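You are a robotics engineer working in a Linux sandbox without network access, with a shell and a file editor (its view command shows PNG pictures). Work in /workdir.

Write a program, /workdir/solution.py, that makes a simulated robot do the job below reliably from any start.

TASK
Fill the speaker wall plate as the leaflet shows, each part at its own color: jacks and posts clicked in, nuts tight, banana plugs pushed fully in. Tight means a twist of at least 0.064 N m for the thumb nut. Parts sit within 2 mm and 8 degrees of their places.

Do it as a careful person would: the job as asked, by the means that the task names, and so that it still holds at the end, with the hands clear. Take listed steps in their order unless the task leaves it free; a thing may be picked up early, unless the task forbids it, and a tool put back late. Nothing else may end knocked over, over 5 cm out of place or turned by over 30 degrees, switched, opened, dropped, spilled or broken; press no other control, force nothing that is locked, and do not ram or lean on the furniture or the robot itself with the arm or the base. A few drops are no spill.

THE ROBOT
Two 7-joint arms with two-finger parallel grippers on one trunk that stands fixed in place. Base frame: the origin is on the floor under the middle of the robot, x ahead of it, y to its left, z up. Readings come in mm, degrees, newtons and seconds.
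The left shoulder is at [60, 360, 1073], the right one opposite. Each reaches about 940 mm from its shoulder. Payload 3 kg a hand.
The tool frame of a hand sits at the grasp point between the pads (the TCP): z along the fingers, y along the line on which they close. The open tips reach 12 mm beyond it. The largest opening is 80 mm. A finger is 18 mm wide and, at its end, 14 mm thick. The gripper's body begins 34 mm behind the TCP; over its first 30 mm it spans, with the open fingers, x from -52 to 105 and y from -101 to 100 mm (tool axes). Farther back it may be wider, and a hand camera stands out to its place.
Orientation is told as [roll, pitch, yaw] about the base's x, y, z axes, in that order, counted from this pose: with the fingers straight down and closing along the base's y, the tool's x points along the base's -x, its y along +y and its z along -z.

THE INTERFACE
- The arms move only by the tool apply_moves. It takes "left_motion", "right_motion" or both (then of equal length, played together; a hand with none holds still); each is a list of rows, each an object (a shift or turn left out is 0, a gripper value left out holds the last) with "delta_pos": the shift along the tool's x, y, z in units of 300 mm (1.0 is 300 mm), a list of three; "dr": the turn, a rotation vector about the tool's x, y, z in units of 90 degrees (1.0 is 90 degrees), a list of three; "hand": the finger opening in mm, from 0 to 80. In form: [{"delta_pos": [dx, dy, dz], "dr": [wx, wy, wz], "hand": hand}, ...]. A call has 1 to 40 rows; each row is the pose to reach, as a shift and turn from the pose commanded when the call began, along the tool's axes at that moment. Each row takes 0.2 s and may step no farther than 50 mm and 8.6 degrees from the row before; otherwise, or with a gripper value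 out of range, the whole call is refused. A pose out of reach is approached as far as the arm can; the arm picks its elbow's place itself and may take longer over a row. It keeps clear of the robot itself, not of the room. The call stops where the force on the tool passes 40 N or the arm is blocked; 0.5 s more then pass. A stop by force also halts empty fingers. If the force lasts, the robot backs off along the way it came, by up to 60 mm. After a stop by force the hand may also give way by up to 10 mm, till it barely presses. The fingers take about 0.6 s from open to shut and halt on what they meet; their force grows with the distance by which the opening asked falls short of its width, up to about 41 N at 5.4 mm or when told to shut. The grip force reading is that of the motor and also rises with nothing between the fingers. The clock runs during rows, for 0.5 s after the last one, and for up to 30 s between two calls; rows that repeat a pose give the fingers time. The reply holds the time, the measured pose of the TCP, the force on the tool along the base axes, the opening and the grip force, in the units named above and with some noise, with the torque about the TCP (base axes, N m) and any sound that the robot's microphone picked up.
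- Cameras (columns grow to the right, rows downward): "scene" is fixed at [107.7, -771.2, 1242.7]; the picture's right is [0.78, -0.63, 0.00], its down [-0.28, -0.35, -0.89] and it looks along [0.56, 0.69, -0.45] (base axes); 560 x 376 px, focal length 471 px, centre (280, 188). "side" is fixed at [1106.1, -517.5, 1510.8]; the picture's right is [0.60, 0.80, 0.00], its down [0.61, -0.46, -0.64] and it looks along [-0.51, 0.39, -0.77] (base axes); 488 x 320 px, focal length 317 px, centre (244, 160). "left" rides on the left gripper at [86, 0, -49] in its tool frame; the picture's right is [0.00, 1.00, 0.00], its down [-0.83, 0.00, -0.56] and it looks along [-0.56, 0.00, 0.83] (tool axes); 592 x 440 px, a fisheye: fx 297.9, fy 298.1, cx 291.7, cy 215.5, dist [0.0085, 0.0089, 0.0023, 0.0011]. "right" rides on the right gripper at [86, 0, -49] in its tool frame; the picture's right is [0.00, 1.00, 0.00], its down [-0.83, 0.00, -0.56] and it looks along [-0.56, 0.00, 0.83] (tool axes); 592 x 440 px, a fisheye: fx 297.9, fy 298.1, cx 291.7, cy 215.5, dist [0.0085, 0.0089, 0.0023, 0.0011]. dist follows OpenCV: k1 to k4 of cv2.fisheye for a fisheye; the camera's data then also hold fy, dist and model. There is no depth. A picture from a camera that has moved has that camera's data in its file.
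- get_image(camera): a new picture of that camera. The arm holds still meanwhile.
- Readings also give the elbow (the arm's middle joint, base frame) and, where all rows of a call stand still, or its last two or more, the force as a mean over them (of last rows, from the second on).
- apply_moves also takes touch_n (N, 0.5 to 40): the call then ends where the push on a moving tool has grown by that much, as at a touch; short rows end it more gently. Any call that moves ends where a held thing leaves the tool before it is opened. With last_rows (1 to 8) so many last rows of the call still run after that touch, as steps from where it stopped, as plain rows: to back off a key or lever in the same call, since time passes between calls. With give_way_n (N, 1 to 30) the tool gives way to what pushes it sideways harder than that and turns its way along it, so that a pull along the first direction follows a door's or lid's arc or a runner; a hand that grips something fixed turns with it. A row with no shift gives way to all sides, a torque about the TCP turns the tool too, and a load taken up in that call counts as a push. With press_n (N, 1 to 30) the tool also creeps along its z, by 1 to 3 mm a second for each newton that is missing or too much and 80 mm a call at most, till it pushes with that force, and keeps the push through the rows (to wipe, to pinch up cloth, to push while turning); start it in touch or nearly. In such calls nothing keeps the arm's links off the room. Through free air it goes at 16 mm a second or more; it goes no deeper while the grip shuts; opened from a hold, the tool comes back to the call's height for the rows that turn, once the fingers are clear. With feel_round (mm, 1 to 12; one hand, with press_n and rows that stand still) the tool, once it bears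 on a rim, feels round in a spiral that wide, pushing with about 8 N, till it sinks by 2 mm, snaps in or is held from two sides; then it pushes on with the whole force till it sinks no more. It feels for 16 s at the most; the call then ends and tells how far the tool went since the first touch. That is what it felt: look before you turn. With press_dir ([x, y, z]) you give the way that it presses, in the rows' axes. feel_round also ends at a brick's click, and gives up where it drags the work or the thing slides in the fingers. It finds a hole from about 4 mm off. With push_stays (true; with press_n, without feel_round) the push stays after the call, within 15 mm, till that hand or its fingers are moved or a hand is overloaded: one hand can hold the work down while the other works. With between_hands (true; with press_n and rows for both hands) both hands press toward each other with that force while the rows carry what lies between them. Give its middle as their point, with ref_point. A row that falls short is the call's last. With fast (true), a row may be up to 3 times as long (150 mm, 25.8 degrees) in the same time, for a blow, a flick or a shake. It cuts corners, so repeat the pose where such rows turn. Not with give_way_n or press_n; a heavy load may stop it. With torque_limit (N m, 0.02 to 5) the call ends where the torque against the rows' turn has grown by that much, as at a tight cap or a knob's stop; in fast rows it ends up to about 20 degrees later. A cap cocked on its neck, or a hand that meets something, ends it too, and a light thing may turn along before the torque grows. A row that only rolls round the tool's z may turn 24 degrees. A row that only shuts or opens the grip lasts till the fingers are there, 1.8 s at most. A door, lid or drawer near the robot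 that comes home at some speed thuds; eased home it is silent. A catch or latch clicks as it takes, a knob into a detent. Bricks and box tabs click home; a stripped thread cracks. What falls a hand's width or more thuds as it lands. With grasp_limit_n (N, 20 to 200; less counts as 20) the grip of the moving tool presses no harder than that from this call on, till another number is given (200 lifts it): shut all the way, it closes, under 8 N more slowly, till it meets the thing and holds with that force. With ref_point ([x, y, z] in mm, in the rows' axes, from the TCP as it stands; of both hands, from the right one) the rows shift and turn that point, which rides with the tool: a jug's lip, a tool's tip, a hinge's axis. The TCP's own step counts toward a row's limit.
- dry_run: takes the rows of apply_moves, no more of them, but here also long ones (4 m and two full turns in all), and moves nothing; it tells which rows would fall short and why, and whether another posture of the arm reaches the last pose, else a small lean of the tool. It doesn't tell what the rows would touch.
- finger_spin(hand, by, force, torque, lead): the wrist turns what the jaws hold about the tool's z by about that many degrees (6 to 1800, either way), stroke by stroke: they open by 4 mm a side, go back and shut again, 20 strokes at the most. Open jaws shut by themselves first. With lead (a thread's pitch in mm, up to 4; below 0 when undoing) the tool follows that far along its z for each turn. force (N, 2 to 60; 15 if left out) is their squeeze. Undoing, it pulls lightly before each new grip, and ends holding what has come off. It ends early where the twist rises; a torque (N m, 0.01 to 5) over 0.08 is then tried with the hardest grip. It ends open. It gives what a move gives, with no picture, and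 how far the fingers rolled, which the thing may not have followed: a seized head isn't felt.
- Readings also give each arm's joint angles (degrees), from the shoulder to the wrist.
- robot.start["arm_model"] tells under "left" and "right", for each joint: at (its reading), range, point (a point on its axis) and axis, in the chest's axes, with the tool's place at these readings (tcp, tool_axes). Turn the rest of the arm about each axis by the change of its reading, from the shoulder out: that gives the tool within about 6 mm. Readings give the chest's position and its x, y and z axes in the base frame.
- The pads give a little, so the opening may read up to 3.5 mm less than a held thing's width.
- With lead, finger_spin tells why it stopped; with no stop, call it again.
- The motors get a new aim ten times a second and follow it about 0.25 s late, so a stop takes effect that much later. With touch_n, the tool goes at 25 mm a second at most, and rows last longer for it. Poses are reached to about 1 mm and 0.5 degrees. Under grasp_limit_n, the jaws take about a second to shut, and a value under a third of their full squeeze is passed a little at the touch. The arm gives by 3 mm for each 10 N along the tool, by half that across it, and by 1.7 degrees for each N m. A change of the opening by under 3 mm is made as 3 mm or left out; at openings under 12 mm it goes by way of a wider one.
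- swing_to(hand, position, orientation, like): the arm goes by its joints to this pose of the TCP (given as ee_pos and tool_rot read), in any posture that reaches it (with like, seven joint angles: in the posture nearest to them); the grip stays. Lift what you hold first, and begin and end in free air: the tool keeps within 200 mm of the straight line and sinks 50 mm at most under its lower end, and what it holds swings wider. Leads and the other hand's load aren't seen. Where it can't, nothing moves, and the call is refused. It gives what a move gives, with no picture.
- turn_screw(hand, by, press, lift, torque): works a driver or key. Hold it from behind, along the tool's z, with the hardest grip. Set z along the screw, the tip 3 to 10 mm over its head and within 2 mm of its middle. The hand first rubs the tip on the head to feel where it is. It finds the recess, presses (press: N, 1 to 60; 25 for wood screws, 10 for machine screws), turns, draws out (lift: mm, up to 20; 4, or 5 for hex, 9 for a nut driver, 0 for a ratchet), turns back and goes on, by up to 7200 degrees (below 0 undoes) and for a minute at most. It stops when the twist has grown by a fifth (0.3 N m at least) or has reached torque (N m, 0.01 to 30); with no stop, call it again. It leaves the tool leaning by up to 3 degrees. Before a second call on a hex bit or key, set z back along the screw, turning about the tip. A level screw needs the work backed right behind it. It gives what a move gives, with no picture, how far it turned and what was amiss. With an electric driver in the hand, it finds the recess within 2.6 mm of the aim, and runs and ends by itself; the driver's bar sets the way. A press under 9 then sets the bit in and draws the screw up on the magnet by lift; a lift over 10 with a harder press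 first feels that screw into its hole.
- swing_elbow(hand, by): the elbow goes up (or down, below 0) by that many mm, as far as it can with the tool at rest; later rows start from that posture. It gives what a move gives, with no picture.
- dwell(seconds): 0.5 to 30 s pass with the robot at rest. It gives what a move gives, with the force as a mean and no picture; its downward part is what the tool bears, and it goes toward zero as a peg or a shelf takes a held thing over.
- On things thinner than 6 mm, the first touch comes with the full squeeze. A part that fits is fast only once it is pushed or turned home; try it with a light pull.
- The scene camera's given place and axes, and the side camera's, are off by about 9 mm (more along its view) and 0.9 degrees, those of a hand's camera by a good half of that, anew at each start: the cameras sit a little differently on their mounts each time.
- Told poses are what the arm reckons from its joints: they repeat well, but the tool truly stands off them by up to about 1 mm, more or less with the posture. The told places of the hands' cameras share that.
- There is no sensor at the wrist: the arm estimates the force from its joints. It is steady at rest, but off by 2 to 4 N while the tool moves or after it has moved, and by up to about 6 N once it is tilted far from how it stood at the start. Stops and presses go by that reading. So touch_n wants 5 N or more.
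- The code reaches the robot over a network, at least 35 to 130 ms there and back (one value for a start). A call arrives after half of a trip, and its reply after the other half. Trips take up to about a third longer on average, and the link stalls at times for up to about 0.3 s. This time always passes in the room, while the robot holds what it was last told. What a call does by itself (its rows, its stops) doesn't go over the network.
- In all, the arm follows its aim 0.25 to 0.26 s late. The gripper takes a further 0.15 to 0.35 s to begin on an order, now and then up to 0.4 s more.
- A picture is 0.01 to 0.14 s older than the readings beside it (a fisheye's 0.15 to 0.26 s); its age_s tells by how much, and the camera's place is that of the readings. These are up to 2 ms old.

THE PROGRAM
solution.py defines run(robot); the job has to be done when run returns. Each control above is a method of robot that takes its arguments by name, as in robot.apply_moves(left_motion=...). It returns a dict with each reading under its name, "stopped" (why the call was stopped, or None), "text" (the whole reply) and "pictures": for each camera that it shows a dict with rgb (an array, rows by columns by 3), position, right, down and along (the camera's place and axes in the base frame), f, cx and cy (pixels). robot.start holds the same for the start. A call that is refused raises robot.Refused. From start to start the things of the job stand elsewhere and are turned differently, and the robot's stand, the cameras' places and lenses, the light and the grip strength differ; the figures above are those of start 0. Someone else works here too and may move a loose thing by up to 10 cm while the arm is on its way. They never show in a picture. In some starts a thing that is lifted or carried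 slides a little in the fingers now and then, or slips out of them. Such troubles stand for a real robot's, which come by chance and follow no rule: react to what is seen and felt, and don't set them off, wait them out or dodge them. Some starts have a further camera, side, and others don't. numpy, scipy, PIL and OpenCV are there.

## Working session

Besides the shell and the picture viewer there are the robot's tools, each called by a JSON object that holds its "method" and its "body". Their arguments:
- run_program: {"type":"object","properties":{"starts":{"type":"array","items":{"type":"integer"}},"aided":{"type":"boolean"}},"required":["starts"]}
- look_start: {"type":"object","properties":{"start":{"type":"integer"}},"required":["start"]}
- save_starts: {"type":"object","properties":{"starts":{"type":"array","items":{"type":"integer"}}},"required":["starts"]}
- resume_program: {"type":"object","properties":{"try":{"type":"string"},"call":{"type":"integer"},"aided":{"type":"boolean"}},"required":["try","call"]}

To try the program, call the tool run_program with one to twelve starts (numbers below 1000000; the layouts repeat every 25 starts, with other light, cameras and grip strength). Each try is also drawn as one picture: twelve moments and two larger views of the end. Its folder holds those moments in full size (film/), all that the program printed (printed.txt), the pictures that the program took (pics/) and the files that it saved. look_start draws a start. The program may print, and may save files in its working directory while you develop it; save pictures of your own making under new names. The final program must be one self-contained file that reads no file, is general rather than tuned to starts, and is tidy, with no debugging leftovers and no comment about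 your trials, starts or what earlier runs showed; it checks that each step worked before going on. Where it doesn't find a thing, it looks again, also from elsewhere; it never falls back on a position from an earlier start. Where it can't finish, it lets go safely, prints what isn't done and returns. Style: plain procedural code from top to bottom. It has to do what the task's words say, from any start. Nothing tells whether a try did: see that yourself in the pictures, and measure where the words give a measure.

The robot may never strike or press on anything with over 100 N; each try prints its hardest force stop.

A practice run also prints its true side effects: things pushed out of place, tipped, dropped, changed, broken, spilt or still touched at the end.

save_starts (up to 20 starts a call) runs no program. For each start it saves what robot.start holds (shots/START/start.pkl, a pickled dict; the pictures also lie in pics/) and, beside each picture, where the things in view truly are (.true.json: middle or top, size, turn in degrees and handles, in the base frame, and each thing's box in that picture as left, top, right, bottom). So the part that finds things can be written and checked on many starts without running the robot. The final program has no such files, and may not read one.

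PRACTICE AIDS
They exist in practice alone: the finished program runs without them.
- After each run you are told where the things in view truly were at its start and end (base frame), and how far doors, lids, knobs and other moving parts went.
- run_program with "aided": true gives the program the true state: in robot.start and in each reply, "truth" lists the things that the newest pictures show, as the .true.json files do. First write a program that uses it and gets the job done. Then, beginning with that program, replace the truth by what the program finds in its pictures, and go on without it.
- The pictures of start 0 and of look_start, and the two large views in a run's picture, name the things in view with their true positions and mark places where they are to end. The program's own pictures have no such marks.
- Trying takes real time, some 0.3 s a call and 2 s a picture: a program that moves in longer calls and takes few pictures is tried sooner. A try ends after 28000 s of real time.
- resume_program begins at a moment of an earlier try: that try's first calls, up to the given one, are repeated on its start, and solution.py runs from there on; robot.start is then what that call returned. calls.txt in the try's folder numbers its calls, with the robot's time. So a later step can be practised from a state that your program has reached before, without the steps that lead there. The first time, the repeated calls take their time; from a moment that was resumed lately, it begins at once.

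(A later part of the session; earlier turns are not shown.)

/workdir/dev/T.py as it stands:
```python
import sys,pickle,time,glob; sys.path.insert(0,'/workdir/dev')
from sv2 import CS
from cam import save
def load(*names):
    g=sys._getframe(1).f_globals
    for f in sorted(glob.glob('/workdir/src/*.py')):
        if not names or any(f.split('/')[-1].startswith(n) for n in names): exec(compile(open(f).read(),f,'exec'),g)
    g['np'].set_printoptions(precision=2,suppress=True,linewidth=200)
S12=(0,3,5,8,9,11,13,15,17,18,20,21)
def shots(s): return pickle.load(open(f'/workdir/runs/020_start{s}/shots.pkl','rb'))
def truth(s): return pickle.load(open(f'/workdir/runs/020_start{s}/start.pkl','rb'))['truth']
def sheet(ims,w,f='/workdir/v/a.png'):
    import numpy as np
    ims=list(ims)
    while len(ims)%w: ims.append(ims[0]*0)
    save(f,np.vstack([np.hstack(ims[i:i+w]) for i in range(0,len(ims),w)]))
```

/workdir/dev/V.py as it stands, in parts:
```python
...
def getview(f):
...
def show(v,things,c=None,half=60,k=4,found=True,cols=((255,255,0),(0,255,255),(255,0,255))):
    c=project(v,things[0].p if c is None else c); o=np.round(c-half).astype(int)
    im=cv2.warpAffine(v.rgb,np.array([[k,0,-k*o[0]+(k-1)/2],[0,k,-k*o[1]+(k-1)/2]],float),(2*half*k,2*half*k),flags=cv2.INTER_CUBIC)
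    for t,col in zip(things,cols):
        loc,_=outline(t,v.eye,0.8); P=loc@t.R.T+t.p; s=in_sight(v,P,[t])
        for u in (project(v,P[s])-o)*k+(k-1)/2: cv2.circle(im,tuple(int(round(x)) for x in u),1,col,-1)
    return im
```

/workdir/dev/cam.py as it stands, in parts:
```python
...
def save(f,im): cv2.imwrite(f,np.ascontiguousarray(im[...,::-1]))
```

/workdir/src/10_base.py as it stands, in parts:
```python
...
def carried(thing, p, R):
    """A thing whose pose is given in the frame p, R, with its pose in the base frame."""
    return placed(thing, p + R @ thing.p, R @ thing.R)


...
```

```bash
cd /workdir; dev/lg 039_start116 53 100 200
```

```text
53 t84/224 option right blue jack top fit [614. -61. 773.] lean 0 twist -41 open 30/18 cost 1.1 room 208
54 t105/228 mv r 11 [614.9 -61.1 908.1] e [ 0.6 -0.1 0. ] 0.1 F [0.8, -1.4, -0.9] o 30.0 
56 t107/232 mv r 3 [614.9 -60.5 838.4] e [0.6 0.5 0.3] 0.1 F [0.3, -0.6, -0.2] o 30.0 
57 t107/239 SETBACK the jack is not where it was
57 t107/239 STEP goals 19 held [None, None]
58 t107/241 option right purple jack top fit [749. 87. 774.] lean 16 twist -36 open 30/18 cost 14.7 room 104
59 t111/244 mv r 11 [749.8 87.8 909.2] e [ 0.5 0.3 -0. ] 0.3 F [1.3, -0.3, -0.7] o 30.0 
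61 t113/248 mv r 3 [749.4 87.6 839.3] e [0.1 0.1 0.1] 0.3 F [1.7, -1.6, -0.1] o 30.0 
62 t113/250 again purple jack [ 65.1 278.2 17.4] tilt 1 head 2 share 0.65 match 0.61 
63 t113/251 option right purple jack top fit [750. 88. 775.] lean 16 twist -34 open 30/18 cost 12.6 room 104
64 t114/252 mv r 2 [749.2 88.3 805.5] e [-0.4 -0.1 0.3] 0.4 F [1.3, -0.6, -0.4] o 30.0 
65 t116/255 mv r 8 [749.7 88.8 775.4] e [0.1 0.4 0.2] 0.1 F [0.7, 0.0, 0.8] o 30.0 {T8} 
66 t118/259 mv r 1 [749.7 88.8 775.4] e [0.1 0.4 0.2] 0.2 F [0.8, 0.0, 0.8] o 18.1 {G20} 
67 t119/261 mv r 1 [749.7 88.8 775.4] e [0.1 0.4 0.2] 0.2 F [0.8, 0.0, 0.8] o 18.0 {G200} 
68 t120/263 mv r 4 [750. 88.4 819.9] e [ 0.4 0. -0.3] 0.2 F [1.8, -1.3, -0.7] o 18.0 
68 t120/263 STEP goals 19 held [None, ('jack', 'fit')]
70 t128/277 mv r 30 [ 686.4 -190.6 844.1] e [ 0.7 -0.5 -0.2] 0.3 F [-0.5, -0.4, -0.5] o 18.0 
71 t128/279 mv r 2 [ 686.3 -190.4 844. ] e [ 0.6 -0.3 -0.3] 0.2 F [-0.6, -0.3, -0.4] o 18.0 
72 t128/282 fits [(np.float64(0.66), array([ 0.8, -0.4, -1.6])), (np.float64(0.33), array([-0.6, -0.3, 0.2])), (np.float64(0.09), array([ 0.2, -0.3, 5. ]))]
72 t128/282 held jack match 0.66 shift [ 0.77 -0.4 -1.55] turn [ 0.16 3.07 -0.15] tilt 3 
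72 t128/282 marks 0.95 [0.37 0.85 0.23] [0. 0.02 0.01]
73 t130/285 mv r 3 [ 685.7 -188.8 822.9] e [-0.1 0.8 -0.1] 0.3 F [-0.6, 0.7, 0.2] o 18.0 
74 t131/287 mv r 2 [ 686.3 -190.2 823.2] e [ 0.5 -0.6 0.7] 0.3 F [-0.2, 1.3, -0.1] o 18.0 
75 t132/288 mv r 2 [ 685.7 -188.9 821.6] e [-0.1 0.7 -0.4] 0.5 F [-0.9, 0.6, 0.0] o 18.0 
76 t133/290 mv r 2 [ 685.3 -189.9 821.7] e [-0.5 -0.3 0.2] 0.3 F [-0.3, 0.7, 0.4] o 18.0 
77 t135/292 mv r 18 [ 685.6 -189.9 819.7] e [ 0.1 -0.2 24.3] 0.2 F [0.5, 0.1, -0.2] o 18.0 {T6} ["stop5 's line, as far along as the tool got"]
77 t135/292 lowered 18.2 [-0.2 -0.42 0. ]
78 t140/303 mv r 3 [ 685.2 -188.9 819.5] e [-0.4 1. -0.2] 0.5 F [-0.6, -0.6, 0.5] o 18.0 {'press_n': 6, 'feel_round': 3} ['the right tool went since the first touch: [-0.1, 0.9, -0.1]', 'stop3 it sank
79 t142/305 mv r 17 [ 685.3 -188.9 819.5] e [ 0.1 0. 24. ] 0.5 F [-0.5, -0.6, -0.1] o 18.0 {T6} ["stop4 's line, as far along as the tool got"]
79 t142/305 felt 18.0 [-0.5 0.53 0. ]
79 t142/305 SETBACK the jack stays 18 mm above its place
79 t142/305 STEP goals 19 held [None, ('jack', 'fit')]
81 t149/318 mv r 30 [ 687. -189.3 842.8] e [ 0.8 0.4 -0.3] 0.7 F [1.1, -0.9, -1.6] o 18.0 
82 t150/320 mv r 3 [ 686.7 -189.3 843.3] e [0.5 0.4 0.2] 0.7 F [1.6, -0.8, -1.9] o 18.0 
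83 t150/322 fits [(np.float64(0.49), array([-0.1, 0.2, -0. ])), (np.float64(0.46), array([-0.5, 0.2, 0.4])), (np.float64(0.2), array([0.4, 0.2, 5.5]))]
83 t150/322 held jack match 0.49 shift [-0.14 0.22 -0.04] turn [ 0.09 -1.14 -0.02] tilt 1 
83 t150/322 marks 0.94 [0.03 0.37 0.4 ] [-0.04 -0.03 0.04]
84 t151/324 mv r 3 [ 686.5 -189.5 822.8] e [ 0.1 0. -0.3] 0.3 F [1.4, -1.5, -0.1] o 18.0 
85 t153/326 mv r 19 [ 686.5 -189.6 819.9] e [ 0. -0.1 24.2] 0.2 F [0.9, -1.5, 0.1] o 18.0 {T6} ["stop6 's line, as far along as the tool got"]
85 t153/326 lowered 18.3 [ 0.1 -0.11 0. ]
86 t158/334 mv r 3 [ 685.3 -190.7 819.7] e [-1.2 -1.1 -0.2] 0.9 F [1.0, -1.1, -0.5] o 17.9 {'press_n': 6, 'feel_round': 3} ['the right tool went since the first touch: [-1.2, -1.0, 0.1]', 'stop3 it sa
87 t159/336 mv r 17 [ 684.9 -190.5 819.3] e [-0.4 0.2 23.7] 1.0 F [1.3, -1.4, -1.4] o 17.9 {T6} ["stop4 's line, as far along as the tool got"]
87 t159/336 felt 17.7 [-1.3 -0.82 0. ]
87 t159/336 SETBACK the jack stays 18 mm above its place
87 t159/336 STEP goals 19 held [None, ('jack', 'move')]
89 t163/342 mv r 14 [533.4 -77.3 798.4] e [-0.2 -0.9 -0.3] 0.8 F [2.0, -0.7, -0.1] o 17.9 
90 t166/346 mv r 13 [533.5 -76.7 775.5] e [0. 0.1 9. ] 0.4 F [1.2, -1.2, 1.5] o 17.9 {T6} ["stop11 's line, as far along as the tool got"]
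91 t167/347 mv r 1 [533.5 -76.7 775.5] e [0. 0. 0.] 0.4 F [1.6, -1.5, 0.6] o 25.9 {G200} 
92 t169/350 mv r 4 [533.7 -77.5 820.2] e [ 0.2 -0.8 -0.3] 0.4 F [1.9, -0.9, -1.1] o 25.9 
92 t169/350 STEP goals 19 held [None, None]
93 t169/350 option right purple jack top fit [533. -77. 776.] lean 8 twist 10 open 30/18 cost 5.3 room 261
94 t170/351 mv r 4 [532.4 -78.1 910.8] e [-0.7 -0.9 0.2] 0.4 F [1.4, -0.7, -1.4] o 29.9 
96 t172/354 mv r 3 [533.2 -77.3 840.4] e [ 0.1 -0.1 -0.2] 0.4 F [1.8, -1.0, -0.8] o 29.9 
97 t172/356 again purple jack [-149.2 116.4 17.4] tilt 0 head 40 share 0.75 match 0.71 
98 t172/357 option right purple jack top fit [536. -74. 773.] lean 0 twist 99 open 33/21 cost 6.6 room 242
99 t177/361 mv r 21 [536.1 -74.7 803.1] e [ 0.1 -0.3 0. ] 0.2 F [0.3, -1.4, 0.1] o 32.9 
100 t179/364 mv r 8 [536.5 -74. 773.3] e [0.5 0.4 0.2] 0.1 F [0.7, -1.9, 0.5] o 32.9 {T8} 
```

```bash
cd /workdir; dev/lg 039_start116 100 126 200; grep -E "survey (green|blue|purple)|again (green|blue|purple)" runs/039_start116/log.txt | cut -c1-140; cd dev; cat > w1.py <<'EOF'
from V import *
from PIL import Image
ims=[]
for n in (72,83):
    v=getview(f'/workdir/runs/039_start116/v{n:04d}.pkl')
    part=carried(v.arm.held,v.arm.p,v.arm.R)
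    ims.append(show(v,[],c=part.p-10*Z,half=80,k=4))
Image.fromarray(np.hstack(ims)).save('/workdir/v/w1.png')
EOF
python3 w1.py
```

```text
100 t179/364 mv r 8 [536.5 -74. 773.3] e [0.5 0.4 0.2] 0.1 F [0.7, -1.9, 0.5] o 32.9 {T8} 
101 t181/366 mv r 1 [536.5 -73.9 773.3] e [0.5 0.5 0.2] 0.1 F [0.7, -1.8, 0.5] o 20.4 {G20} 
102 t182/368 mv r 1 [536.5 -73.9 773.3] e [0.5 0.5 0.2] 0.1 F [0.7, -1.8, 0.5] o 20.0 {G200} 
103 t184/370 mv r 4 [536.4 -74.3 818.1] e [0.4 0.1 0. ] 0.1 F [0.3, -1.2, -1.6] o 20.0 
103 t184/370 STEP goals 19 held [None, ('jack', 'fit')]
105 t187/375 mv r 11 [ 685.3 -190.5 842.8] e [-0.5 -0.6 0.6] 0.1 F [0.3, -1.1, -1.1] o 20.0 
106 t187/377 fits [(np.float64(0.46), array([ 0.2, -0.3, -0.6])), (np.float64(0.3), array([ 0.2, -0.3, 2.9])), (np.float64(0.25), array([ 0.6, -0.1, 6.3]))]
106 t187/377 held jack match 0.46 shift [ 0.25 -0.32 -0.58] turn [-0.08 -0. -0.02] tilt 0 
106 t187/378 marks 0.97 [0.4 0.44 0.26] [-0.03 0. 0.01]
107 t188/380 mv r 3 [ 686.1 -189.4 822. ] e [ 0.2 -0.2 0.4] 0.2 F [0.3, -0.2, 0.5] o 20.0 
108 t191/383 mv r 19 [ 686.5 -189.2 810.6] e [ 0.5 0.1 16.7] 0.1 F [0.6, -0.4, -1.6] o 19.9 {T6} ["stop10 's line, as far along as the tool got"]
108 t191/383 lowered 10.5 [0.62 0.06 0. ]
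109 t192/385 mv r 1 [ 686.5 -189.3 811.4] e [ 0. -0.1 0.8] 0.1 F [1.0, -0.5, -0.3] o 27.9 {G200} 
110 t194/386 mv r 3 [ 686. -189.1 839.4] e [-0.5 0.1 0.8] 0.1 F [0.0, -1.1, -0.7] o 27.9 
110 t194/386 STEP goals 19 held [None, None]
112 t195/387 mv r 2 [ 685.4 -190.1 846.8] e [-0.4 -0. 0.6] 0.1 F [-0.4, -1.0, -0.6] o 0.0 
113 t195/389 marks 0.95 [0.35 0.64 0.44] [-0.01 -0.01 0. ]
114 t196/391 mv r 2 [ 685.6 -189.3 837.7] e [-0.5 0.1 -0.1] 0.1 F [0.3, 0.2, -0.2] o 0.0 
115 t197/392 mv r 2 [ 686.7 -189.6 838. ] e [ 0.6 -0.2 0.7] 0.1 F [0.1, 0.1, -0.3] o 0.0 
116 t198/393 mv r 2 [ 686.6 -189.5 837. ] e [ 0.5 -0.1 0.2] 0.1 F [0.2, -0.2, 0.3] o 0.0 
117 t199/394 mv r 2 [ 686.1 -189.3 836.5] e [-0. 0.1 0.2] 0.1 F [0.7, -0.3, 1.4] o 0.0 
118 t203/398 mv r 19 [ 686.6 -189.7 819.4] e [ 0.5 -0.3 10.5] 0.0 F [0.1, -1.2, 1.8] o 0.0 {T5} ["stop15 's line, as far along as the tool got"]
118 t203/398 top of jack 5.6
119 t206/403 mv r 13 [ 685.5 -189.4 813.3] e [ 2.4 1.2 11.9] 1.1 F [0.9, -1.7, 21.5] o 0.0 {T28} ['heard: snap']
120 t207/405 mv r 3 [ 684.8 -189.1 813.4] e [-0.7 0.3 0.1] 0.2 F [0.5, -1.2, 0.6] o 0.0 
120 t207/405 clicked at -0.4
121 t208/407 mv r 3 [ 684.5 -188.4 833.3] e [-1. 1. 0.] 0.2 F [0.6, 0.0, -0.8] o 0.0 
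121 t208/407 STEP goals 18 held [None, None]
122 t212/412 mv r 18 [ 378.4 -489.6 999.3] e [-1.6 0.4 -1.3] 0.5 F [1.1, -0.7, -0.8] o 0.0 
123 t212/412 option left green jack foot hand over [804. -15. 757.] lean 16 twist -23 open 31/14 cost 22.8 room 1
124 t217/417 mv l 18 [804.2 -15.2 891.6] e [-0.1 -0.5 -0.5] 0.4 F [-1.5, 0.1, -2.5] o 31.0 
126 t218/420 mv l 3 [804.6 -14.6 821.3] e [ 0.3 0.1 -0.8] 0.2 F [-1.5, 0.2, -0.7] o 31.0 
52 t84/210 survey green jack [126.7 166.5   9.9] tilt 79 head -48 share 0.86 match 0.43 
52 t84/210 survey blue jack [-70.7 129.4  17.3] tilt 0 head -13 share 0.74 match 0.50 
52 t84/210 survey purple jack [ 65.3 277.3  16.6] tilt 1 head -0 share 0.62 match 0.55 
62 t113/250 again purple jack [ 65.1 278.2  17.4] tilt 1 head 2 share 0.65 match 0.61 
97 t172/356 again purple jack [-149.2  116.4   17.4] tilt 0 head 40 share 0.75 match 0.71 
127 t218/422 again green jack [124.7 168.9  10.1] tilt 82 head -47 share 0.82 match 0.40 
201 t325/618 survey blue jack [-70.4 129.4  17.3] tilt 0 head -12 share 0.77 match 0.50 
206 t346/638 again blue jack [-70.8 131.4  17.1] tilt 0 head 77 share 0.34 match 0.36 
```

View /workdir/v/w1.png

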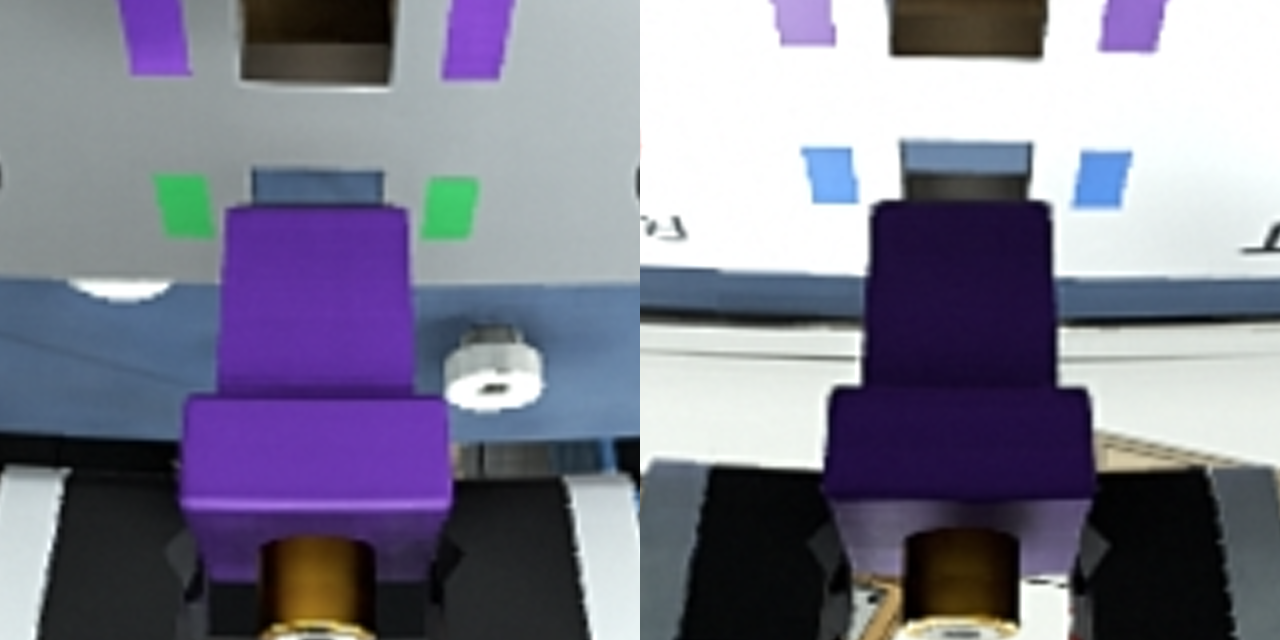

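```bash
cd /workdir; grep -h "feel_round" runs/03[789]_*/log.txt | sed -e "s/.*'feel_round': 3}//" | cut -c1-260 | head -40; for r in runs/039_*; do awk '/ held (jack|bushing|post|nut|plug) match/{k=$4} / lowered /{printf "%s:%s ",substr(k,1,2),$4} / felt /{printf "(felt %s) ",$4} /top of (jack|bushing|plug)/{printf "T%s ", $6}' $r/log.txt; echo; done
```

```text
 ['the right tool went since the first touch: [0.0, -0.1, -6.5]', 'stopped in row 3 (right hand): it sank and bears again, or is held from two sides; the commanded pose is now the measured one']
 ['the right tool went since the first touch: [-0.9, -0.6, -5.9]', 'stopped in row 3 (right hand): it sank and bears again, or is held from two sides; the commanded pose is now the measured one']
 ['the right tool went since the first touch: [-0.1, -1.0, -5.6]', 'stopped in row 3 (right hand): it sank and bears again, or is held from two sides; the commanded pose is now the measured one']
 ['the right tool went since the first touch: [-2.6, -1.9, 0.0]']
 ['the right tool went since the first touch: [2.0, 1.0, -5.9]', 'stops so far: 1, the hardest at 40 N', 'stopped in row 3 (right hand): it sank and bears again, or is held from two sides; the commanded pose is now the measured one']
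 ['the left tool went since the first touch: [0.4, -0.2, -6.8]', 'stopped in row 3 (left hand): it sank and bears again, or is held from two sides; the commanded pose is now the measured one']
 ['the left tool went since the first touch: [0.0, 0.0, -5.7]', 'stopped in row 3 (left hand): it sank and bears again, or is held from two sides; the commanded pose is now the measured one']
 ['the left tool went since the first touch: [-0.9, 0.1, -7.6]', 'stopped in row 3 (left hand): it sank and bears again, or is held from two sides; the commanded pose is now the measured one']
 ['the left tool went since the first touch: [0.1, -0.3, -6.0]', 'stopped in row 3 (left hand): it sank and bears again, or is held from two sides; the commanded pose is now the measured one']
 ['the right tool went since the first touch: [0.2, 0.2, -6.8]', 'stopped in row 3 (right hand): it sank and bears again, or is held from two sides; the commanded pose is now the measured one']
 ['the left tool went since the first touch: [1.7, 2.6, -1.4]', 'stopped in row 3 (left hand): it sank and bears again, or is held from two sides; the commanded pose is now the measured one']
 ['the left tool went since the first touch: [-5.8, -2.2, -5.1]', 'stopped in row 3 (left hand): it sank and bears again, or is held from two sides; the commanded pose is now the measured one']
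 ['the left tool went since the first touch: [-5.4, 2.2, -4.8]']
 ['the left tool went since the first touch: [-0.1, 0.1, -5.8]', 'stopped in row 3 (left hand): it sank and bears again, or is held from two sides; the commanded pose is now the measured one']
 ['the right tool went since the first touch: [-1.5, -0.2, -6.4]', 'stopped in row 3 (right hand): it sank and bears again, or is held from two sides; the commanded pose is now the measured one']
 ['the right tool went since the first touch: [-0.4, -0.8, -5.9]', 'stopped in row 3 (right hand): it sank and bears again, or is held from two sides; the commanded pose is now the measured one']
 ['the right tool went since the first touch: [1.9, 0.2, -1.1]', 'heard: pop']
 ['the left tool went since the first touch: [0.4, -0.2, -3.2]', 'stopped in row 3 (left hand): it sank and bears again, or is held from two sides; the commanded pose is now the measured one']
 ['the left tool went since the first touch: [-0.9, 0.2, -1.9]', 'stopped in row 3 (left hand): it sank and bears again, or is held from two sides; the commanded pose is now the measured one']
 ['the right tool went since the first touch: [0.0, -0.1, -5.8]', 'stopped in row 3 (right hand): it sank and bears again, or is held from two sides; the commanded pose is now the measured one']
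 ['left hand out of reach, approached as far as the arm can: row 3 (row 3: joint 1, 2 at its end (1 is at the shoulder); short by 0.0 mm and 0.0 degrees)', 'the left tool went since the first touch: [1.0, -1.0, -0.3]', 'stopped in row 3 (left hand): it sank an
 ['the right tool went since the first touch: [-1.2, -1.2, 0.0]', 'stopped in row 3 (right hand): it sank and bears again, or is held from two sides; the commanded pose is now the measured one']
 ['the left tool went since the first touch: [-0.4, 0.7, -19.4]', 'stopped in row 3 (left hand): it sank and bears again, or is held from two sides; the commanded pose is now the measured one']
 ['the right tool went since the first touch: [0.3, 1.0, -0.1]', 'stopped in row 3 (right hand): it sank and bears again, or is held from two sides; the commanded pose is now the measured one']
 ['the left tool went since the first touch: [0.1, 0.0, -6.1]', 'stopped in row 3 (left hand): it sank and bears again, or is held from two sides; the commanded pose is now the measured one']
 ['the right tool went since the first touch: [-0.4, -0.1, -11.2]', 'stopped in row 3 (right hand): it sank and bears again, or is held from two sides; the commanded pose is now the measured one']
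 ['the right tool went since the first touch: [2.0, -0.3, -5.7]', 'stopped in row 3 (right hand): it sank and bears again, or is held from two sides; the commanded pose is now the measured one']
 ['the left tool went since the first touch: [-2.7, 0.9, -0.8]', 'stopped in row 3 (left hand): it sank and bears again, or is held from two sides; the commanded pose is now the measured one']
 ['the right tool went since the first touch: [0.6, 0.6, -16.9]', 'stopped in row 3 (right hand): it sank and bears again, or is held from two sides; the commanded pose is now the measured one']
 ['the right tool went since the first touch: [0.1, -0.3, -1.9]', 'stopped in row 3 (right hand): it sank and bears again, or is held from two sides; the commanded pose is now the measured one']
 ['the right tool went since the first touch: [-0.8, -1.4, -6.3]', 'stopped in row 3 (right hand): it sank and bears again, or is held from two sides; the commanded pose is now the measured one']
 ['the left tool went since the first touch: [0.3, 0.0, -6.3]', 'stopped in row 3 (left hand): it sank and bears again, or is held from two sides; the commanded pose is now the measured one']
 ['the right tool went since the first touch: [0.0, -0.1, -6.1]', 'stopped in row 3 (right hand): it sank and bears again, or is held from two sides; the commanded pose is now the measured one']
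 ['the right tool went since the first touch: [-1.5, -1.1, -6.3]', 'stopped in row 3 (right hand): it sank and bears again, or is held from two sides; the commanded pose is now the measured one']
 ['the right tool went since the first touch: [-2.4, -0.3, -15.1]', 'stopped in row 3 (right hand): it sank and bears again, or is held from two sides; the commanded pose is now the measured one']
 ['the right tool went since the first touch: [1.8, -0.5, -0.3]', 'stopped in row 3 (right hand): it sank and bears again, or is held from two sides; the commanded pose is now the measured one']
 ['the right tool went since the first touch: [-1.7, 2.0, -1.0]', 'heard: pop', 'stopped in row 3 (right hand): it sank and bears again, or is held from two sides; the commanded pose is now the measured one']
 ['the left tool went since the first touch: [-0.6, -0.1, -5.8]', 'stopped in row 3 (left hand): it sank and bears again, or is held from two sides; the commanded pose is now the measured one']
 ['the right tool went since the first touch: [0.0, -0.1, -6.3]', 'stopped in row 3 (right hand): it sank and bears again, or is held from two sides; the commanded pose is now the measured one']
 ['the left tool went since the first touch: [0.2, -0.1, -5.9]', 'stopped in row 3 (left hand): it sank and bears again, or is held from two sides; the commanded pose is now the measured one']
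ja:11.2 (felt 5.7) T6.0 ja:16.5 (felt 5.1) T5.7 ja:12.6 (felt 6.3) T7.0 bu:0.8 T0.6 bu:6.1 (felt 0.5) T0.3 bu:6.8 (felt 1.3) T0.0 bu:6.5 (felt 1.8) T0.4 po:1.6 po:1.6 po:1.3 po:1.7 nu:4.6 nu:3.4 nu:3.1 nu:19.7 (felt 19.7) nu:2.7 
ja:12.2 (felt 6.1) T5.5 ja:11.6 (felt 4.9) T4.8 ja:16.5 (felt 5.1) T6.1 bu:6.6 (felt 1.0) T-0.2 bu:5.6 (felt -0.2) T0.2 bu:5.4 (felt 0.0) T-0.1 bu:6.5 (felt 0.2) T-0.0 po:2.3 po:19.2 (felt -0.7) po:0.4 po:1.9 nu:2.9 nu:13.2 (felt 3.3) nu:3.4 nu:3.5 pl:15.2 (felt 0.6) T-0.8 pl:0.0 T-0.6 pl:0.1 T-1.1 pl:-0.8 T-1.0 
ja:17.3 (felt 5.9) T4.9 ja:17.7 (felt 10.6) T6.8 ja:10.1 T5.8 bu:6.2 (felt 0.1) T-0.2 bu:5.9 (felt 0.2) T-0.3 bu:6.1 (felt 0.2) T0.1 bu:5.7 (felt 0.1) T-0.2 po:1.3 po:1.9 po:1.1 po:2.8 nu:3.1 nu:3.6 nu:13.1 (felt 3.3) nu:3.4 pl:0.0 T-1.1 pl:-0.3 T-1.2 pl:-0.1 T-0.5 pl:-0.1 T-1.0 
ja:10.6 T12.3 ja:17.9 (felt 7.1) T5.5 ja:11.8 (felt 6.7) T6.2 ja:13.1 (felt 5.0) T7.2 bu:7.2 (felt 0.9) T0.2 bu:6.5 (felt 0.8) T-0.0 bu:0.9 T-0.2 bu:0.2 T0.1 po:20.4 (felt 1.4) po:2.4 po:1.0 po:1.6 nu:3.3 nu:13.7 (felt 3.4) nu:2.9 nu:3.0 pl:0.8 T-0.7 pl:-0.8 T-1.4 pl:-1.7 T-1.0 pl:-0.1 T-1.2 
ja:10.3 T5.7 ja:12.6 (felt 5.9) T6.4 ja:11.4 (felt 5.2) T5.7 bu:0.5 T0.1 bu:0.6 T0.4 bu:5.6 (felt 0.2) T0.2 bu:0.7 T-0.6 po:1.3 po:20.4 (felt 1.1) po:1.5 po:1.2 nu:2.9 nu:2.9 nu:2.9 nu:3.1 pl:-1.9 T-1.2 pl:0.0 T-0.8 pl:0.3 T-0.7 
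ja:10.0 T6.2 ja:15.9 (felt 4.5) T5.3 ja:11.9 (felt 5.6) T6.1 bu:-0.4 T-0.1 bu:0.8 T-0.4 bu:0.7 T0.7 bu:1.0 T-0.3 po:20.4 (felt 1.8) po:1.6 po:0.8 po:1.6 nu:2.6 nu:4.2 nu:2.8 nu:3.2 pl:-0.3 T-1.8 pl:13.5 (felt -0.9) T-0.9 pl:0.0 T-1.0 pl:-0.1 T-0.6 
ja:18.2 (felt 18.0) ja:18.3 (felt 17.7) ja:10.5 T5.6 ja:16.3 (felt 7.3) T6.0 ja:5.6 T6.5 bu:0.2 T-0.2 bu:0.3 T-0.2 bu:-0.7 T-0.3 bu:0.5 T0.0 po:1.6 po:0.8 po:1.4 po:0.8 nu:3.1 nu:3.3 nu:3.1 nu:2.9 pl:-0.6 T-0.9 pl:-0.3 T-1.0 pl:-0.9 T-1.4 pl:0.3 T-1.1 

ja:16.2 (felt 4.9) T6.2 ja:16.2 (felt 5.5) T6.9 ja:16.7 (felt 4.0) T5.1 bu:1.1 T-0.1 bu:-0.6 T0.4 bu:5.3 (felt -0.2) T-0.0 bu:1.4 T0.1 po:20.2 (felt 1.7) po:2.2 po:0.6 po:2.0 nu:3.0 nu:3.0 nu:2.9 nu:3.2 pl:0.2 T-0.5 pl:-0.1 T-0.7 pl:-0.5 T-1.0 pl:0.0 T-0.8 
ja:8.9 T6.5 ja:9.9 T5.5 ja:15.1 (felt 4.6) T5.2 bu:6.1 (felt 0.6) T0.0 bu:-0.1 T-1.0 bu:4.7 (felt -0.8) T-0.0 bu:0.9 T-0.1 po:1.3 po:0.7 po:1.9 po:2.3 nu:3.2 nu:13.5 (felt 3.3) nu:3.0 nu:2.8 pl:0.4 T-1.1 pl:14.7 (felt 0.3) T-1.1 pl:14.2 (felt -0.1) pl:19.1 (felt 0.2) pl:-0.9 T-1.5 pl:-0.4 T-0.9 
```

```bash
cd /workdir; c(){ echo "== $1 $2"; dev/lg 039_start$1 $(($2-$3)) $2 150 | grep -v -E "fits|marks|survey" | tail -${4:-11}; }; c 123 483 9 9; c 110 183 9; c 110 295 9; c 124 178 9; c 107 370 9; c 116 452 9; c 116 547 9; c 123 388 9; c 102 94 9; c 116 724 9
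```

```text
== 123 483
476 t831/1348 mv r 17 [651.2 -55.3 893.2] e [ 0.5 -0.2 0.4] 0.3 F [0.8, -1.9, -0.4] o 21.3 
478 t832/1352 mv r 3 [650.5 -55.4 822.9] e [-0.2 -0.3 0.1] 0.3 F [-0.2, -1.5, 0.0] o 21.3 
479 t832/1354 again red post [-36.7 146.5 8.6] tilt 90 head -22 share 0.81 match 0.62 | true off [-0. 0.8 -0. ] tilt 90 yaw -21.0
480 t832/1366 option right red post anyhow move [643. -42. 756.] lean 8 twist -42 open 30/17 cost 49.9 room 177
481 t846/1372 mv r 24 [643.5 -42.7 786.6] e [ 0.3 -0.3 0.6] 0.3 F [-0.4, -0.6, 0.0] o 30.2 
482 t848/1374 mv r 8 [643. -41.1 770.8] e [-0.2 1.3 14.8] 0.1 F [0.5, -1.4, 1.4] o 30.2 {T8} ["stop6 's line, as far along as the tool got"]
483 t849/1375 mv r 2 [643.4 -43.6 785.7] e [ 0. -1. -0.6] 0.1 F [-0.2, -1.2, 0.0] o 30.2 
483 t849/1375 SETBACK the right hand met something 15 mm before its aim
483 t849/1375 STEP goals 9 held [None, None]
== 110 183
174 t302/545 mv r 3 [871.1 -49.4 824.1] e [-0.4 0.2 0.6] 0.3 F [-1.2, -1.2, 0.9] o 47.5 
175 t302/546 again purple jack [137.8 141.2 10.4] tilt 85 head 116 share 0.83 match 0.51 
176 t302/548 option right purple jack anyhow move [875. -48. 759.] lean 40 twist 163 open 47/35 cost 51.6 room 24
177 t304/549 mv r 3 [875.3 -48.2 788.1] e [-0.1 0.2 -0.4] 0.2 F [-2.1, -2.5, 1.3] o 47.5 
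178 t307/551 mv r 8 [875.6 -48.3 759.2] e [0.2 0.1 0.7] 0.1 F [-2.7, -1.8, 1.9] o 47.5 {T8} 
179 t308/552 mv r 1 [875.6 -48.2 758.9] e [0.2 0.2 0.4] 0.1 F [-2.7, -1.9, 2.2] o 35.1 {G20} 
180 t310/554 mv r 4 [875.5 -48.7 803.3] e [ 0.1 -0.3 -0.2] 0.1 F [-1.8, -1.4, 0.5] o 35.1 
180 t310/554 STEP goals 18 held [None, ('jack', 'move')]
182 t315/560 mv r 29 [618.4 24.5 820.3] e [ 50.1 -15.4 36.4] 18.4 F [0.7, -4.0, 0.5] o 17.4 ['stop22 the held thing left the tool; ']
183 t317/562 SETBACK the jack is no longer between the fingers
183 t317/562 STEP goals 18 held [None, None]
== 110 295
286 t494/822 mv r 3 [ 851.7 -184.8 831.7] e [0.1 0.9 0.2] 0.3 F [-0.7, -2.0, 1.7] o 37.0 
287 t494/824 again blue jack [114.4 -4.7 10.5] tilt 84 head -65 share 0.90 match 0.67 
288 t494/826 option right blue jack anyhow move [ 849. -188. 767.] lean 8 twist 23 open 40/27 cost 48.0 room 21
289 t496/827 mv r 3 [ 848.5 -188.4 796.7] e [-0.1 -0. 0.2] 0.2 F [-1.5, -0.5, 0.6] o 40.0 
290 t499/829 mv r 8 [ 848.8 -188.5 766.2] e [ 0.2 -0.1 -0.3] 0.1 F [-0.2, -1.2, 0.8] o 40.0 {T8} 
291 t500/831 mv r 1 [ 848.9 -188.6 766.3] e [ 0.3 -0.2 -0.2] 0.2 F [-0.3, -1.1, 0.8] o 26.0 {G20} 
292 t502/832 mv r 4 [ 848.4 -187.7 811.3] e [-0.2 0.7 -0.2] 0.2 F [-1.4, -0.7, -1.2] o 26.0 
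292 t502/832 STEP goals 17 held [None, ('jack', 'move')]
294 t504/835 mv r 21 [ 781.7 -130.3 831.8] e [ 215.9 -188.2 40.1] 26.9 F [-1.9, -2.5, 0.7] o 14.1 ['stop6 the held thing left the tool; ']
295 t505/836 SETBACK the jack is no longer between the fingers
295 t505/836 STEP goals 17 held [None, None]
== 124 178
169 t358/639 mv l 16 [726.8 39.3 899.6] e [ 0.1 -0.6 -0.2] 0.2 F [0.8, 1.4, -0.3] o 32.8 
171 t359/642 mv l 3 [726.6 40.2 829.2] e [-0.1 0.3 -0.6] 0.1 F [0.6, 1.8, -0.5] o 32.8 
172 t359/644 again green jack [ 90.5 223.7 10.8] tilt 80 head -82 share 0.82 match 0.52 
173 t359/655 option left green jack anyhow move [726. 42. 767.] lean 24 twist -63 open 30/18 cost 47.0 room 12
174 t368/657 mv l 6 [726.4 42.6 797.2] e [ 0.4 0.3 -0.2] 0.3 F [-0.6, 0.3, -0.1] o 29.6 
175 t370/659 mv l 8 [726. 41.8 767.5] e [-0. -0.5 0.1] 0.1 F [0.3, 0.7, 0.3] o 29.6 {T8} 
176 t372/661 mv l 1 [726.9 42.5 768.3] e [0.9 0.2 0.9] 0.3 F [3.9, 0.7, 0.2] o 15.2 {G20} 
177 t373/662 mv l 4 [725.6 41.4 794.4] e [ -0.4 -0.9 -18. ] 0.3 F [1.2, 0.7, 0.6] o 7.0 ['stop2 the held thing left the tool; ']
178 t374/664 SETBACK the jack is no longer between the fingers
178 t374/664 STEP goals 17 held [None, None]
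== 107 370
361 t546/871 mv r 18 [560. 128.3 893.2] e [0.3 1. 2.1] 0.5 F [1.1, -3.7, 0.6] o 55.7 ['stops so far: 1, the hardest at 40 N']
363 t547/874 mv r 3 [560.8 127.1 822.7] e [ 1.1 -0.2 1.6] 0.3 F [0.0, -1.6, 0.3] o 55.7 ['stops so far: 1, the hardest at 40 N']
364 t547/876 again red post [ 16.7 267.2 7.6] tilt 88 head -66 share 0.90 match 0.54 | true off [-1.4 1. 0.9] tilt 90 yaw -66.0
365 t547/879 option right red post anyhow move [559. 126. 756.] lean 8 twist -39 open 56/44 cost 47.2 room 118
366 t550/880 mv r 2 [559. 126.5 786.6] e [-0.3 0.2 0.5] 0.3 F [-1.3, -1.8, -0.9] o 55.7 ['stops so far: 1, the hardest at 40 N']
367 t552/882 mv r 8 [559.2 125.9 756.3] e [-0.1 -0.4 0.2] 0.1 F [0.5, -2.2, -0.1] o 55.7 {T8} ['stops so far: 1, the hardest at 40 N']
368 t554/884 mv r 1 [565.9 126.9 759. ] e [6.6 0.6 2.9] 1.2 F [13.2, 4.0, 0.3] o 26.9 {G20} ['stops so far: 1, the hardest at 40 N']
369 t556/886 mv r 4 [559.5 126.3 797.6] e [ 0.2 -0. -3.5] 0.3 F [2.1, -1.2, 0.6] o 0.0 ['stops so far: 1, the hardest at 40 N', 'stop3 the held thing 
370 t557/887 SETBACK the post is no longer between the fingers
370 t557/887 STEP goals 9 held [None, None]
== 116 452
443 t722/1215 mv l 15 [705.9 72.5 892. ] e [-0.2 -0.3 -0.1] 0.2 F [-1.2, 0.1, -1.6] o 53.8 
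445 t723/1217 mv l 3 [706. 73. 822.7] e [-0.1 0.2 0.6] 0.1 F [-0.7, 0.1, -0.9] o 53.8 
446 t723/1220 again red post [ 18.9 262.4 8.6] tilt 90 head 61 share 0.93 match 0.67 | true off [ 1.5 0.1 -0.2] tilt 90 yaw 63.0
447 t723/1227 option left red post anyhow move [706. 73. 757.] lean 16 twist 23 open 54/42 cost 50.2 room 93
448 t729/1227 mv l 2 [705.2 73.7 786.8] e [-0.4 0.7 -0.3] 0.4 F [-0.5, 1.0, -1.5] o 53.8 
449 t731/1229 mv l 8 [705.6 72.7 757.3] e [ 0. -0.3 0.2] 0.2 F [-0.2, 0.9, 0.2] o 53.8 {T8} 
450 t733/1232 mv l 1 [705.1 72.7 757.5] e [-0.5 -0.3 0.4] 0.7 F [-0.8, 0.0, -1.0] o 24.2 {G20} 
451 t734/1233 mv l 4 [705.3 72.5 790.1] e [ -0.3 -0.5 -12. ] 0.4 F [-2.0, 0.7, -1.2] o 5.7 ['stop3 the held thing left the tool; ']
452 t736/1235 SETBACK the post is no longer between the fingers
452 t736/1235 STEP goals 10 held [None, None]
== 116 547
538 t914/1531 mv l 18 [695.7 -55.5 891.3] e [1.3 1. 0.1] 0.3 F [-1.1, 0.3, -1.2] o 53.8 
540 t915/1534 mv l 3 [695. -56.3 820.9] e [ 0.6 0.2 -0.3] 0.2 F [-1.5, -0.3, -1.5] o 53.8 
541 t915/1536 again red post [ 8.8 132.9 8.5] tilt 90 head -37 share 0.89 match 0.58 | true off [-0.3 0.4 -0.1] tilt 90 yaw -36.0
542 t915/1546 option left red post anyhow move [695. -56. 756.] lean 8 twist -65 open 54/42 cost 50.5 room 79
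543 t922/1547 mv l 2 [694.6 -56.2 786.3] e [ 0. -0.2 0.1] 0.2 F [-2.6, 0.7, -2.6] o 53.8 
544 t924/1549 mv l 8 [694.6 -56.1 755.6] e [ 0. -0.1 -0.6] 0.1 F [-1.9, -1.3, -0.9] o 53.8 {T8} 
545 t927/1552 mv l 1 [694.7 -55.6 755.7] e [ 0.1 0.4 -0.5] 1.0 F [-2.0, 0.0, -1.5] o 25.4 {G20} 
546 t928/1553 mv l 4 [694.9 -56.2 796.8] e [ 0.3 -0.2 -4.4] 0.5 F [-0.5, 0.3, -2.4] o 12.5 ['stop3 the held thing left the tool; ']
547 t930/1555 SETBACK the post is no longer between the fingers
547 t930/1555 STEP goals 9 held [None, None]
== 123 388
379 t644/1067 mv r 11 [672.4 -42.1 889.8] e [-0.6 0.2 -0.1] 0.2 F [-0.2, -0.1, 0.3] o 56.3 
381 t646/1070 mv r 3 [672.9 -42.7 819.2] e [-0.1 -0.4 -0.7] 0.3 F [0.4, -0.6, 0.1] o 56.3 
382 t646/1072 again red post [-20.8 141.7 8.7] tilt 90 head -34 share 0.89 match 0.70 | true off [ 0.1 0.8 -0.1] tilt 90 yaw -34.0
383 t646/1075 option right red post anyhow move [674. -39. 756.] lean 8 twist 27 open 56/44 cost 39.4 room 96
384 t649/1076 mv r 3 [673.8 -38.7 786.4] e [0.2 0.2 0.4] 0.4 F [0.0, -1.5, -0.6] o 56.3 
385 t651/1078 mv r 8 [673.8 -38.4 756.1] e [0.2 0.5 0.1] 0.1 F [0.6, -1.1, -0.4] o 56.3 {T8} 
386 t657/1086 mv r 1 [666.9 -34.5 755.8] e [-6.7 4.4 -0.2] 0.6 F [-16.2, 2.0, 5.4] o 31.8 {G20} 
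387 t658/1087 mv r 4 [673.5 -39.2 800.5] e [-0.1 -0.3 -0.5] 0.3 F [0.0, -0.8, -0.3] o 1.3 
388 t660/1089 SETBACK the post is no longer between the fingers
388 t660/1089 STEP goals 10 held [None, None]
== 102 94
85 t148/298 option left green jack anyhow move [760. -13. 757.] lean 16 twist -14 open 46/34 cost 37.1 room 32
86 t153/302 mv l 20 [759. -13.8 890.2] e [-1.1 -0.4 -1.8] 0.2 F [0.2, -0.3, -0.4] o 46.8 
88 t154/306 mv l 3 [760. -13.4 821.4] e [-0.1 0. -0.6] 0.2 F [0.0, -0.2, -0.7] o 46.8 
89 t154/308 again green jack [123.3 174.7 10.4] tilt 84 head -132 share 0.87 match 0.50 
90 t154/309 option left green jack anyhow move [759. -14. 757.] lean 16 twist -15 open 46/34 cost 36.7 room 33
91 t156/310 mv l 2 [758.1 -13.5 786.5] e [-0.5 0.3 -0.5] 0.3 F [-1.1, -0.6, -1.5] o 46.8 
92 t158/313 mv l 8 [758.8 -14.3 757.4] e [ 0.2 -0.5 0.4] 0.1 F [-0.4, -0.2, 1.0] o 46.8 {T8} 
93 t160/315 mv l 1 [758.6 -14.4 757.2] e [-0. -0.6 0.2] 0.1 F [-0.4, -0.2, 1.0] o 0.0 {G20} 
94 t162/316 mv l 1 [758.6 -14.3 757.2] e [-0. -0.5 0.2] 0.1 F [-0.4, -0.2, 1.0] o 46.5 {G200} 
94 t162/316 SETBACK the fingers closed to 0 mm on a jack of 34 mm
94 t162/316 STEP goals 18 held [None, None]
== 116 724
715 t1217/2033 option right black nut top fit [ 644. -433. 760.] lean 0 twist 7 open 30/18 cost 0.4 room 96
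716 t1221/2036 mv r 13 [ 644.3 -433.8 895.7] e [ 0.3 -0.4 1. ] 0.1 F [0.1, -0.8, -0.2] o 29.5 
718 t1222/2039 mv r 3 [ 643.7 -433.1 825. ] e [-0.3 0.3 0.3] 0.1 F [0.5, -0.4, -0.8] o 29.5 
719 t1222/2041 again black nut [ -44. -243.1 0.2] tilt 0 head -0 share 0.76 match 0.75 | true off [ 0.9 -0.6 -1.4] tilt 0 yaw -13.0
720 t1222/2042 option right black nut top fit [ 643. -433. 760.] lean 0 twist 7 open 30/18 cost 0.3 room 96
721 t1224/2043 mv r 2 [ 642.9 -433.8 790.2] e [-0.1 -0.4 0. ] 0.2 F [0.0, -0.2, 0.2] o 29.5 
722 t1226/2044 mv r 8 [ 643.4 -433.1 760.1] e [ 0.4 0.3 -0.1] 0.1 F [-0.2, 0.2, -0.3] o 29.5 {T8} 
723 t1227/2045 mv r 1 [ 643.5 -433.1 760.3] e [0.5 0.3 0.1] 0.1 F [-0.2, 0.2, -0.3] o 0.0 {G20} 
724 t1229/2046 mv r 1 [ 643.4 -433.1 760.3] e [0.4 0.3 0.1] 0.1 F [-0.1, 0.2, -0.2] o 30.0 {G200} 
724 t1229/2046 SETBACK the fingers closed to 0 mm on a nut of 18 mm
724 t1229/2046 STEP goals 7 held [None, None]
```

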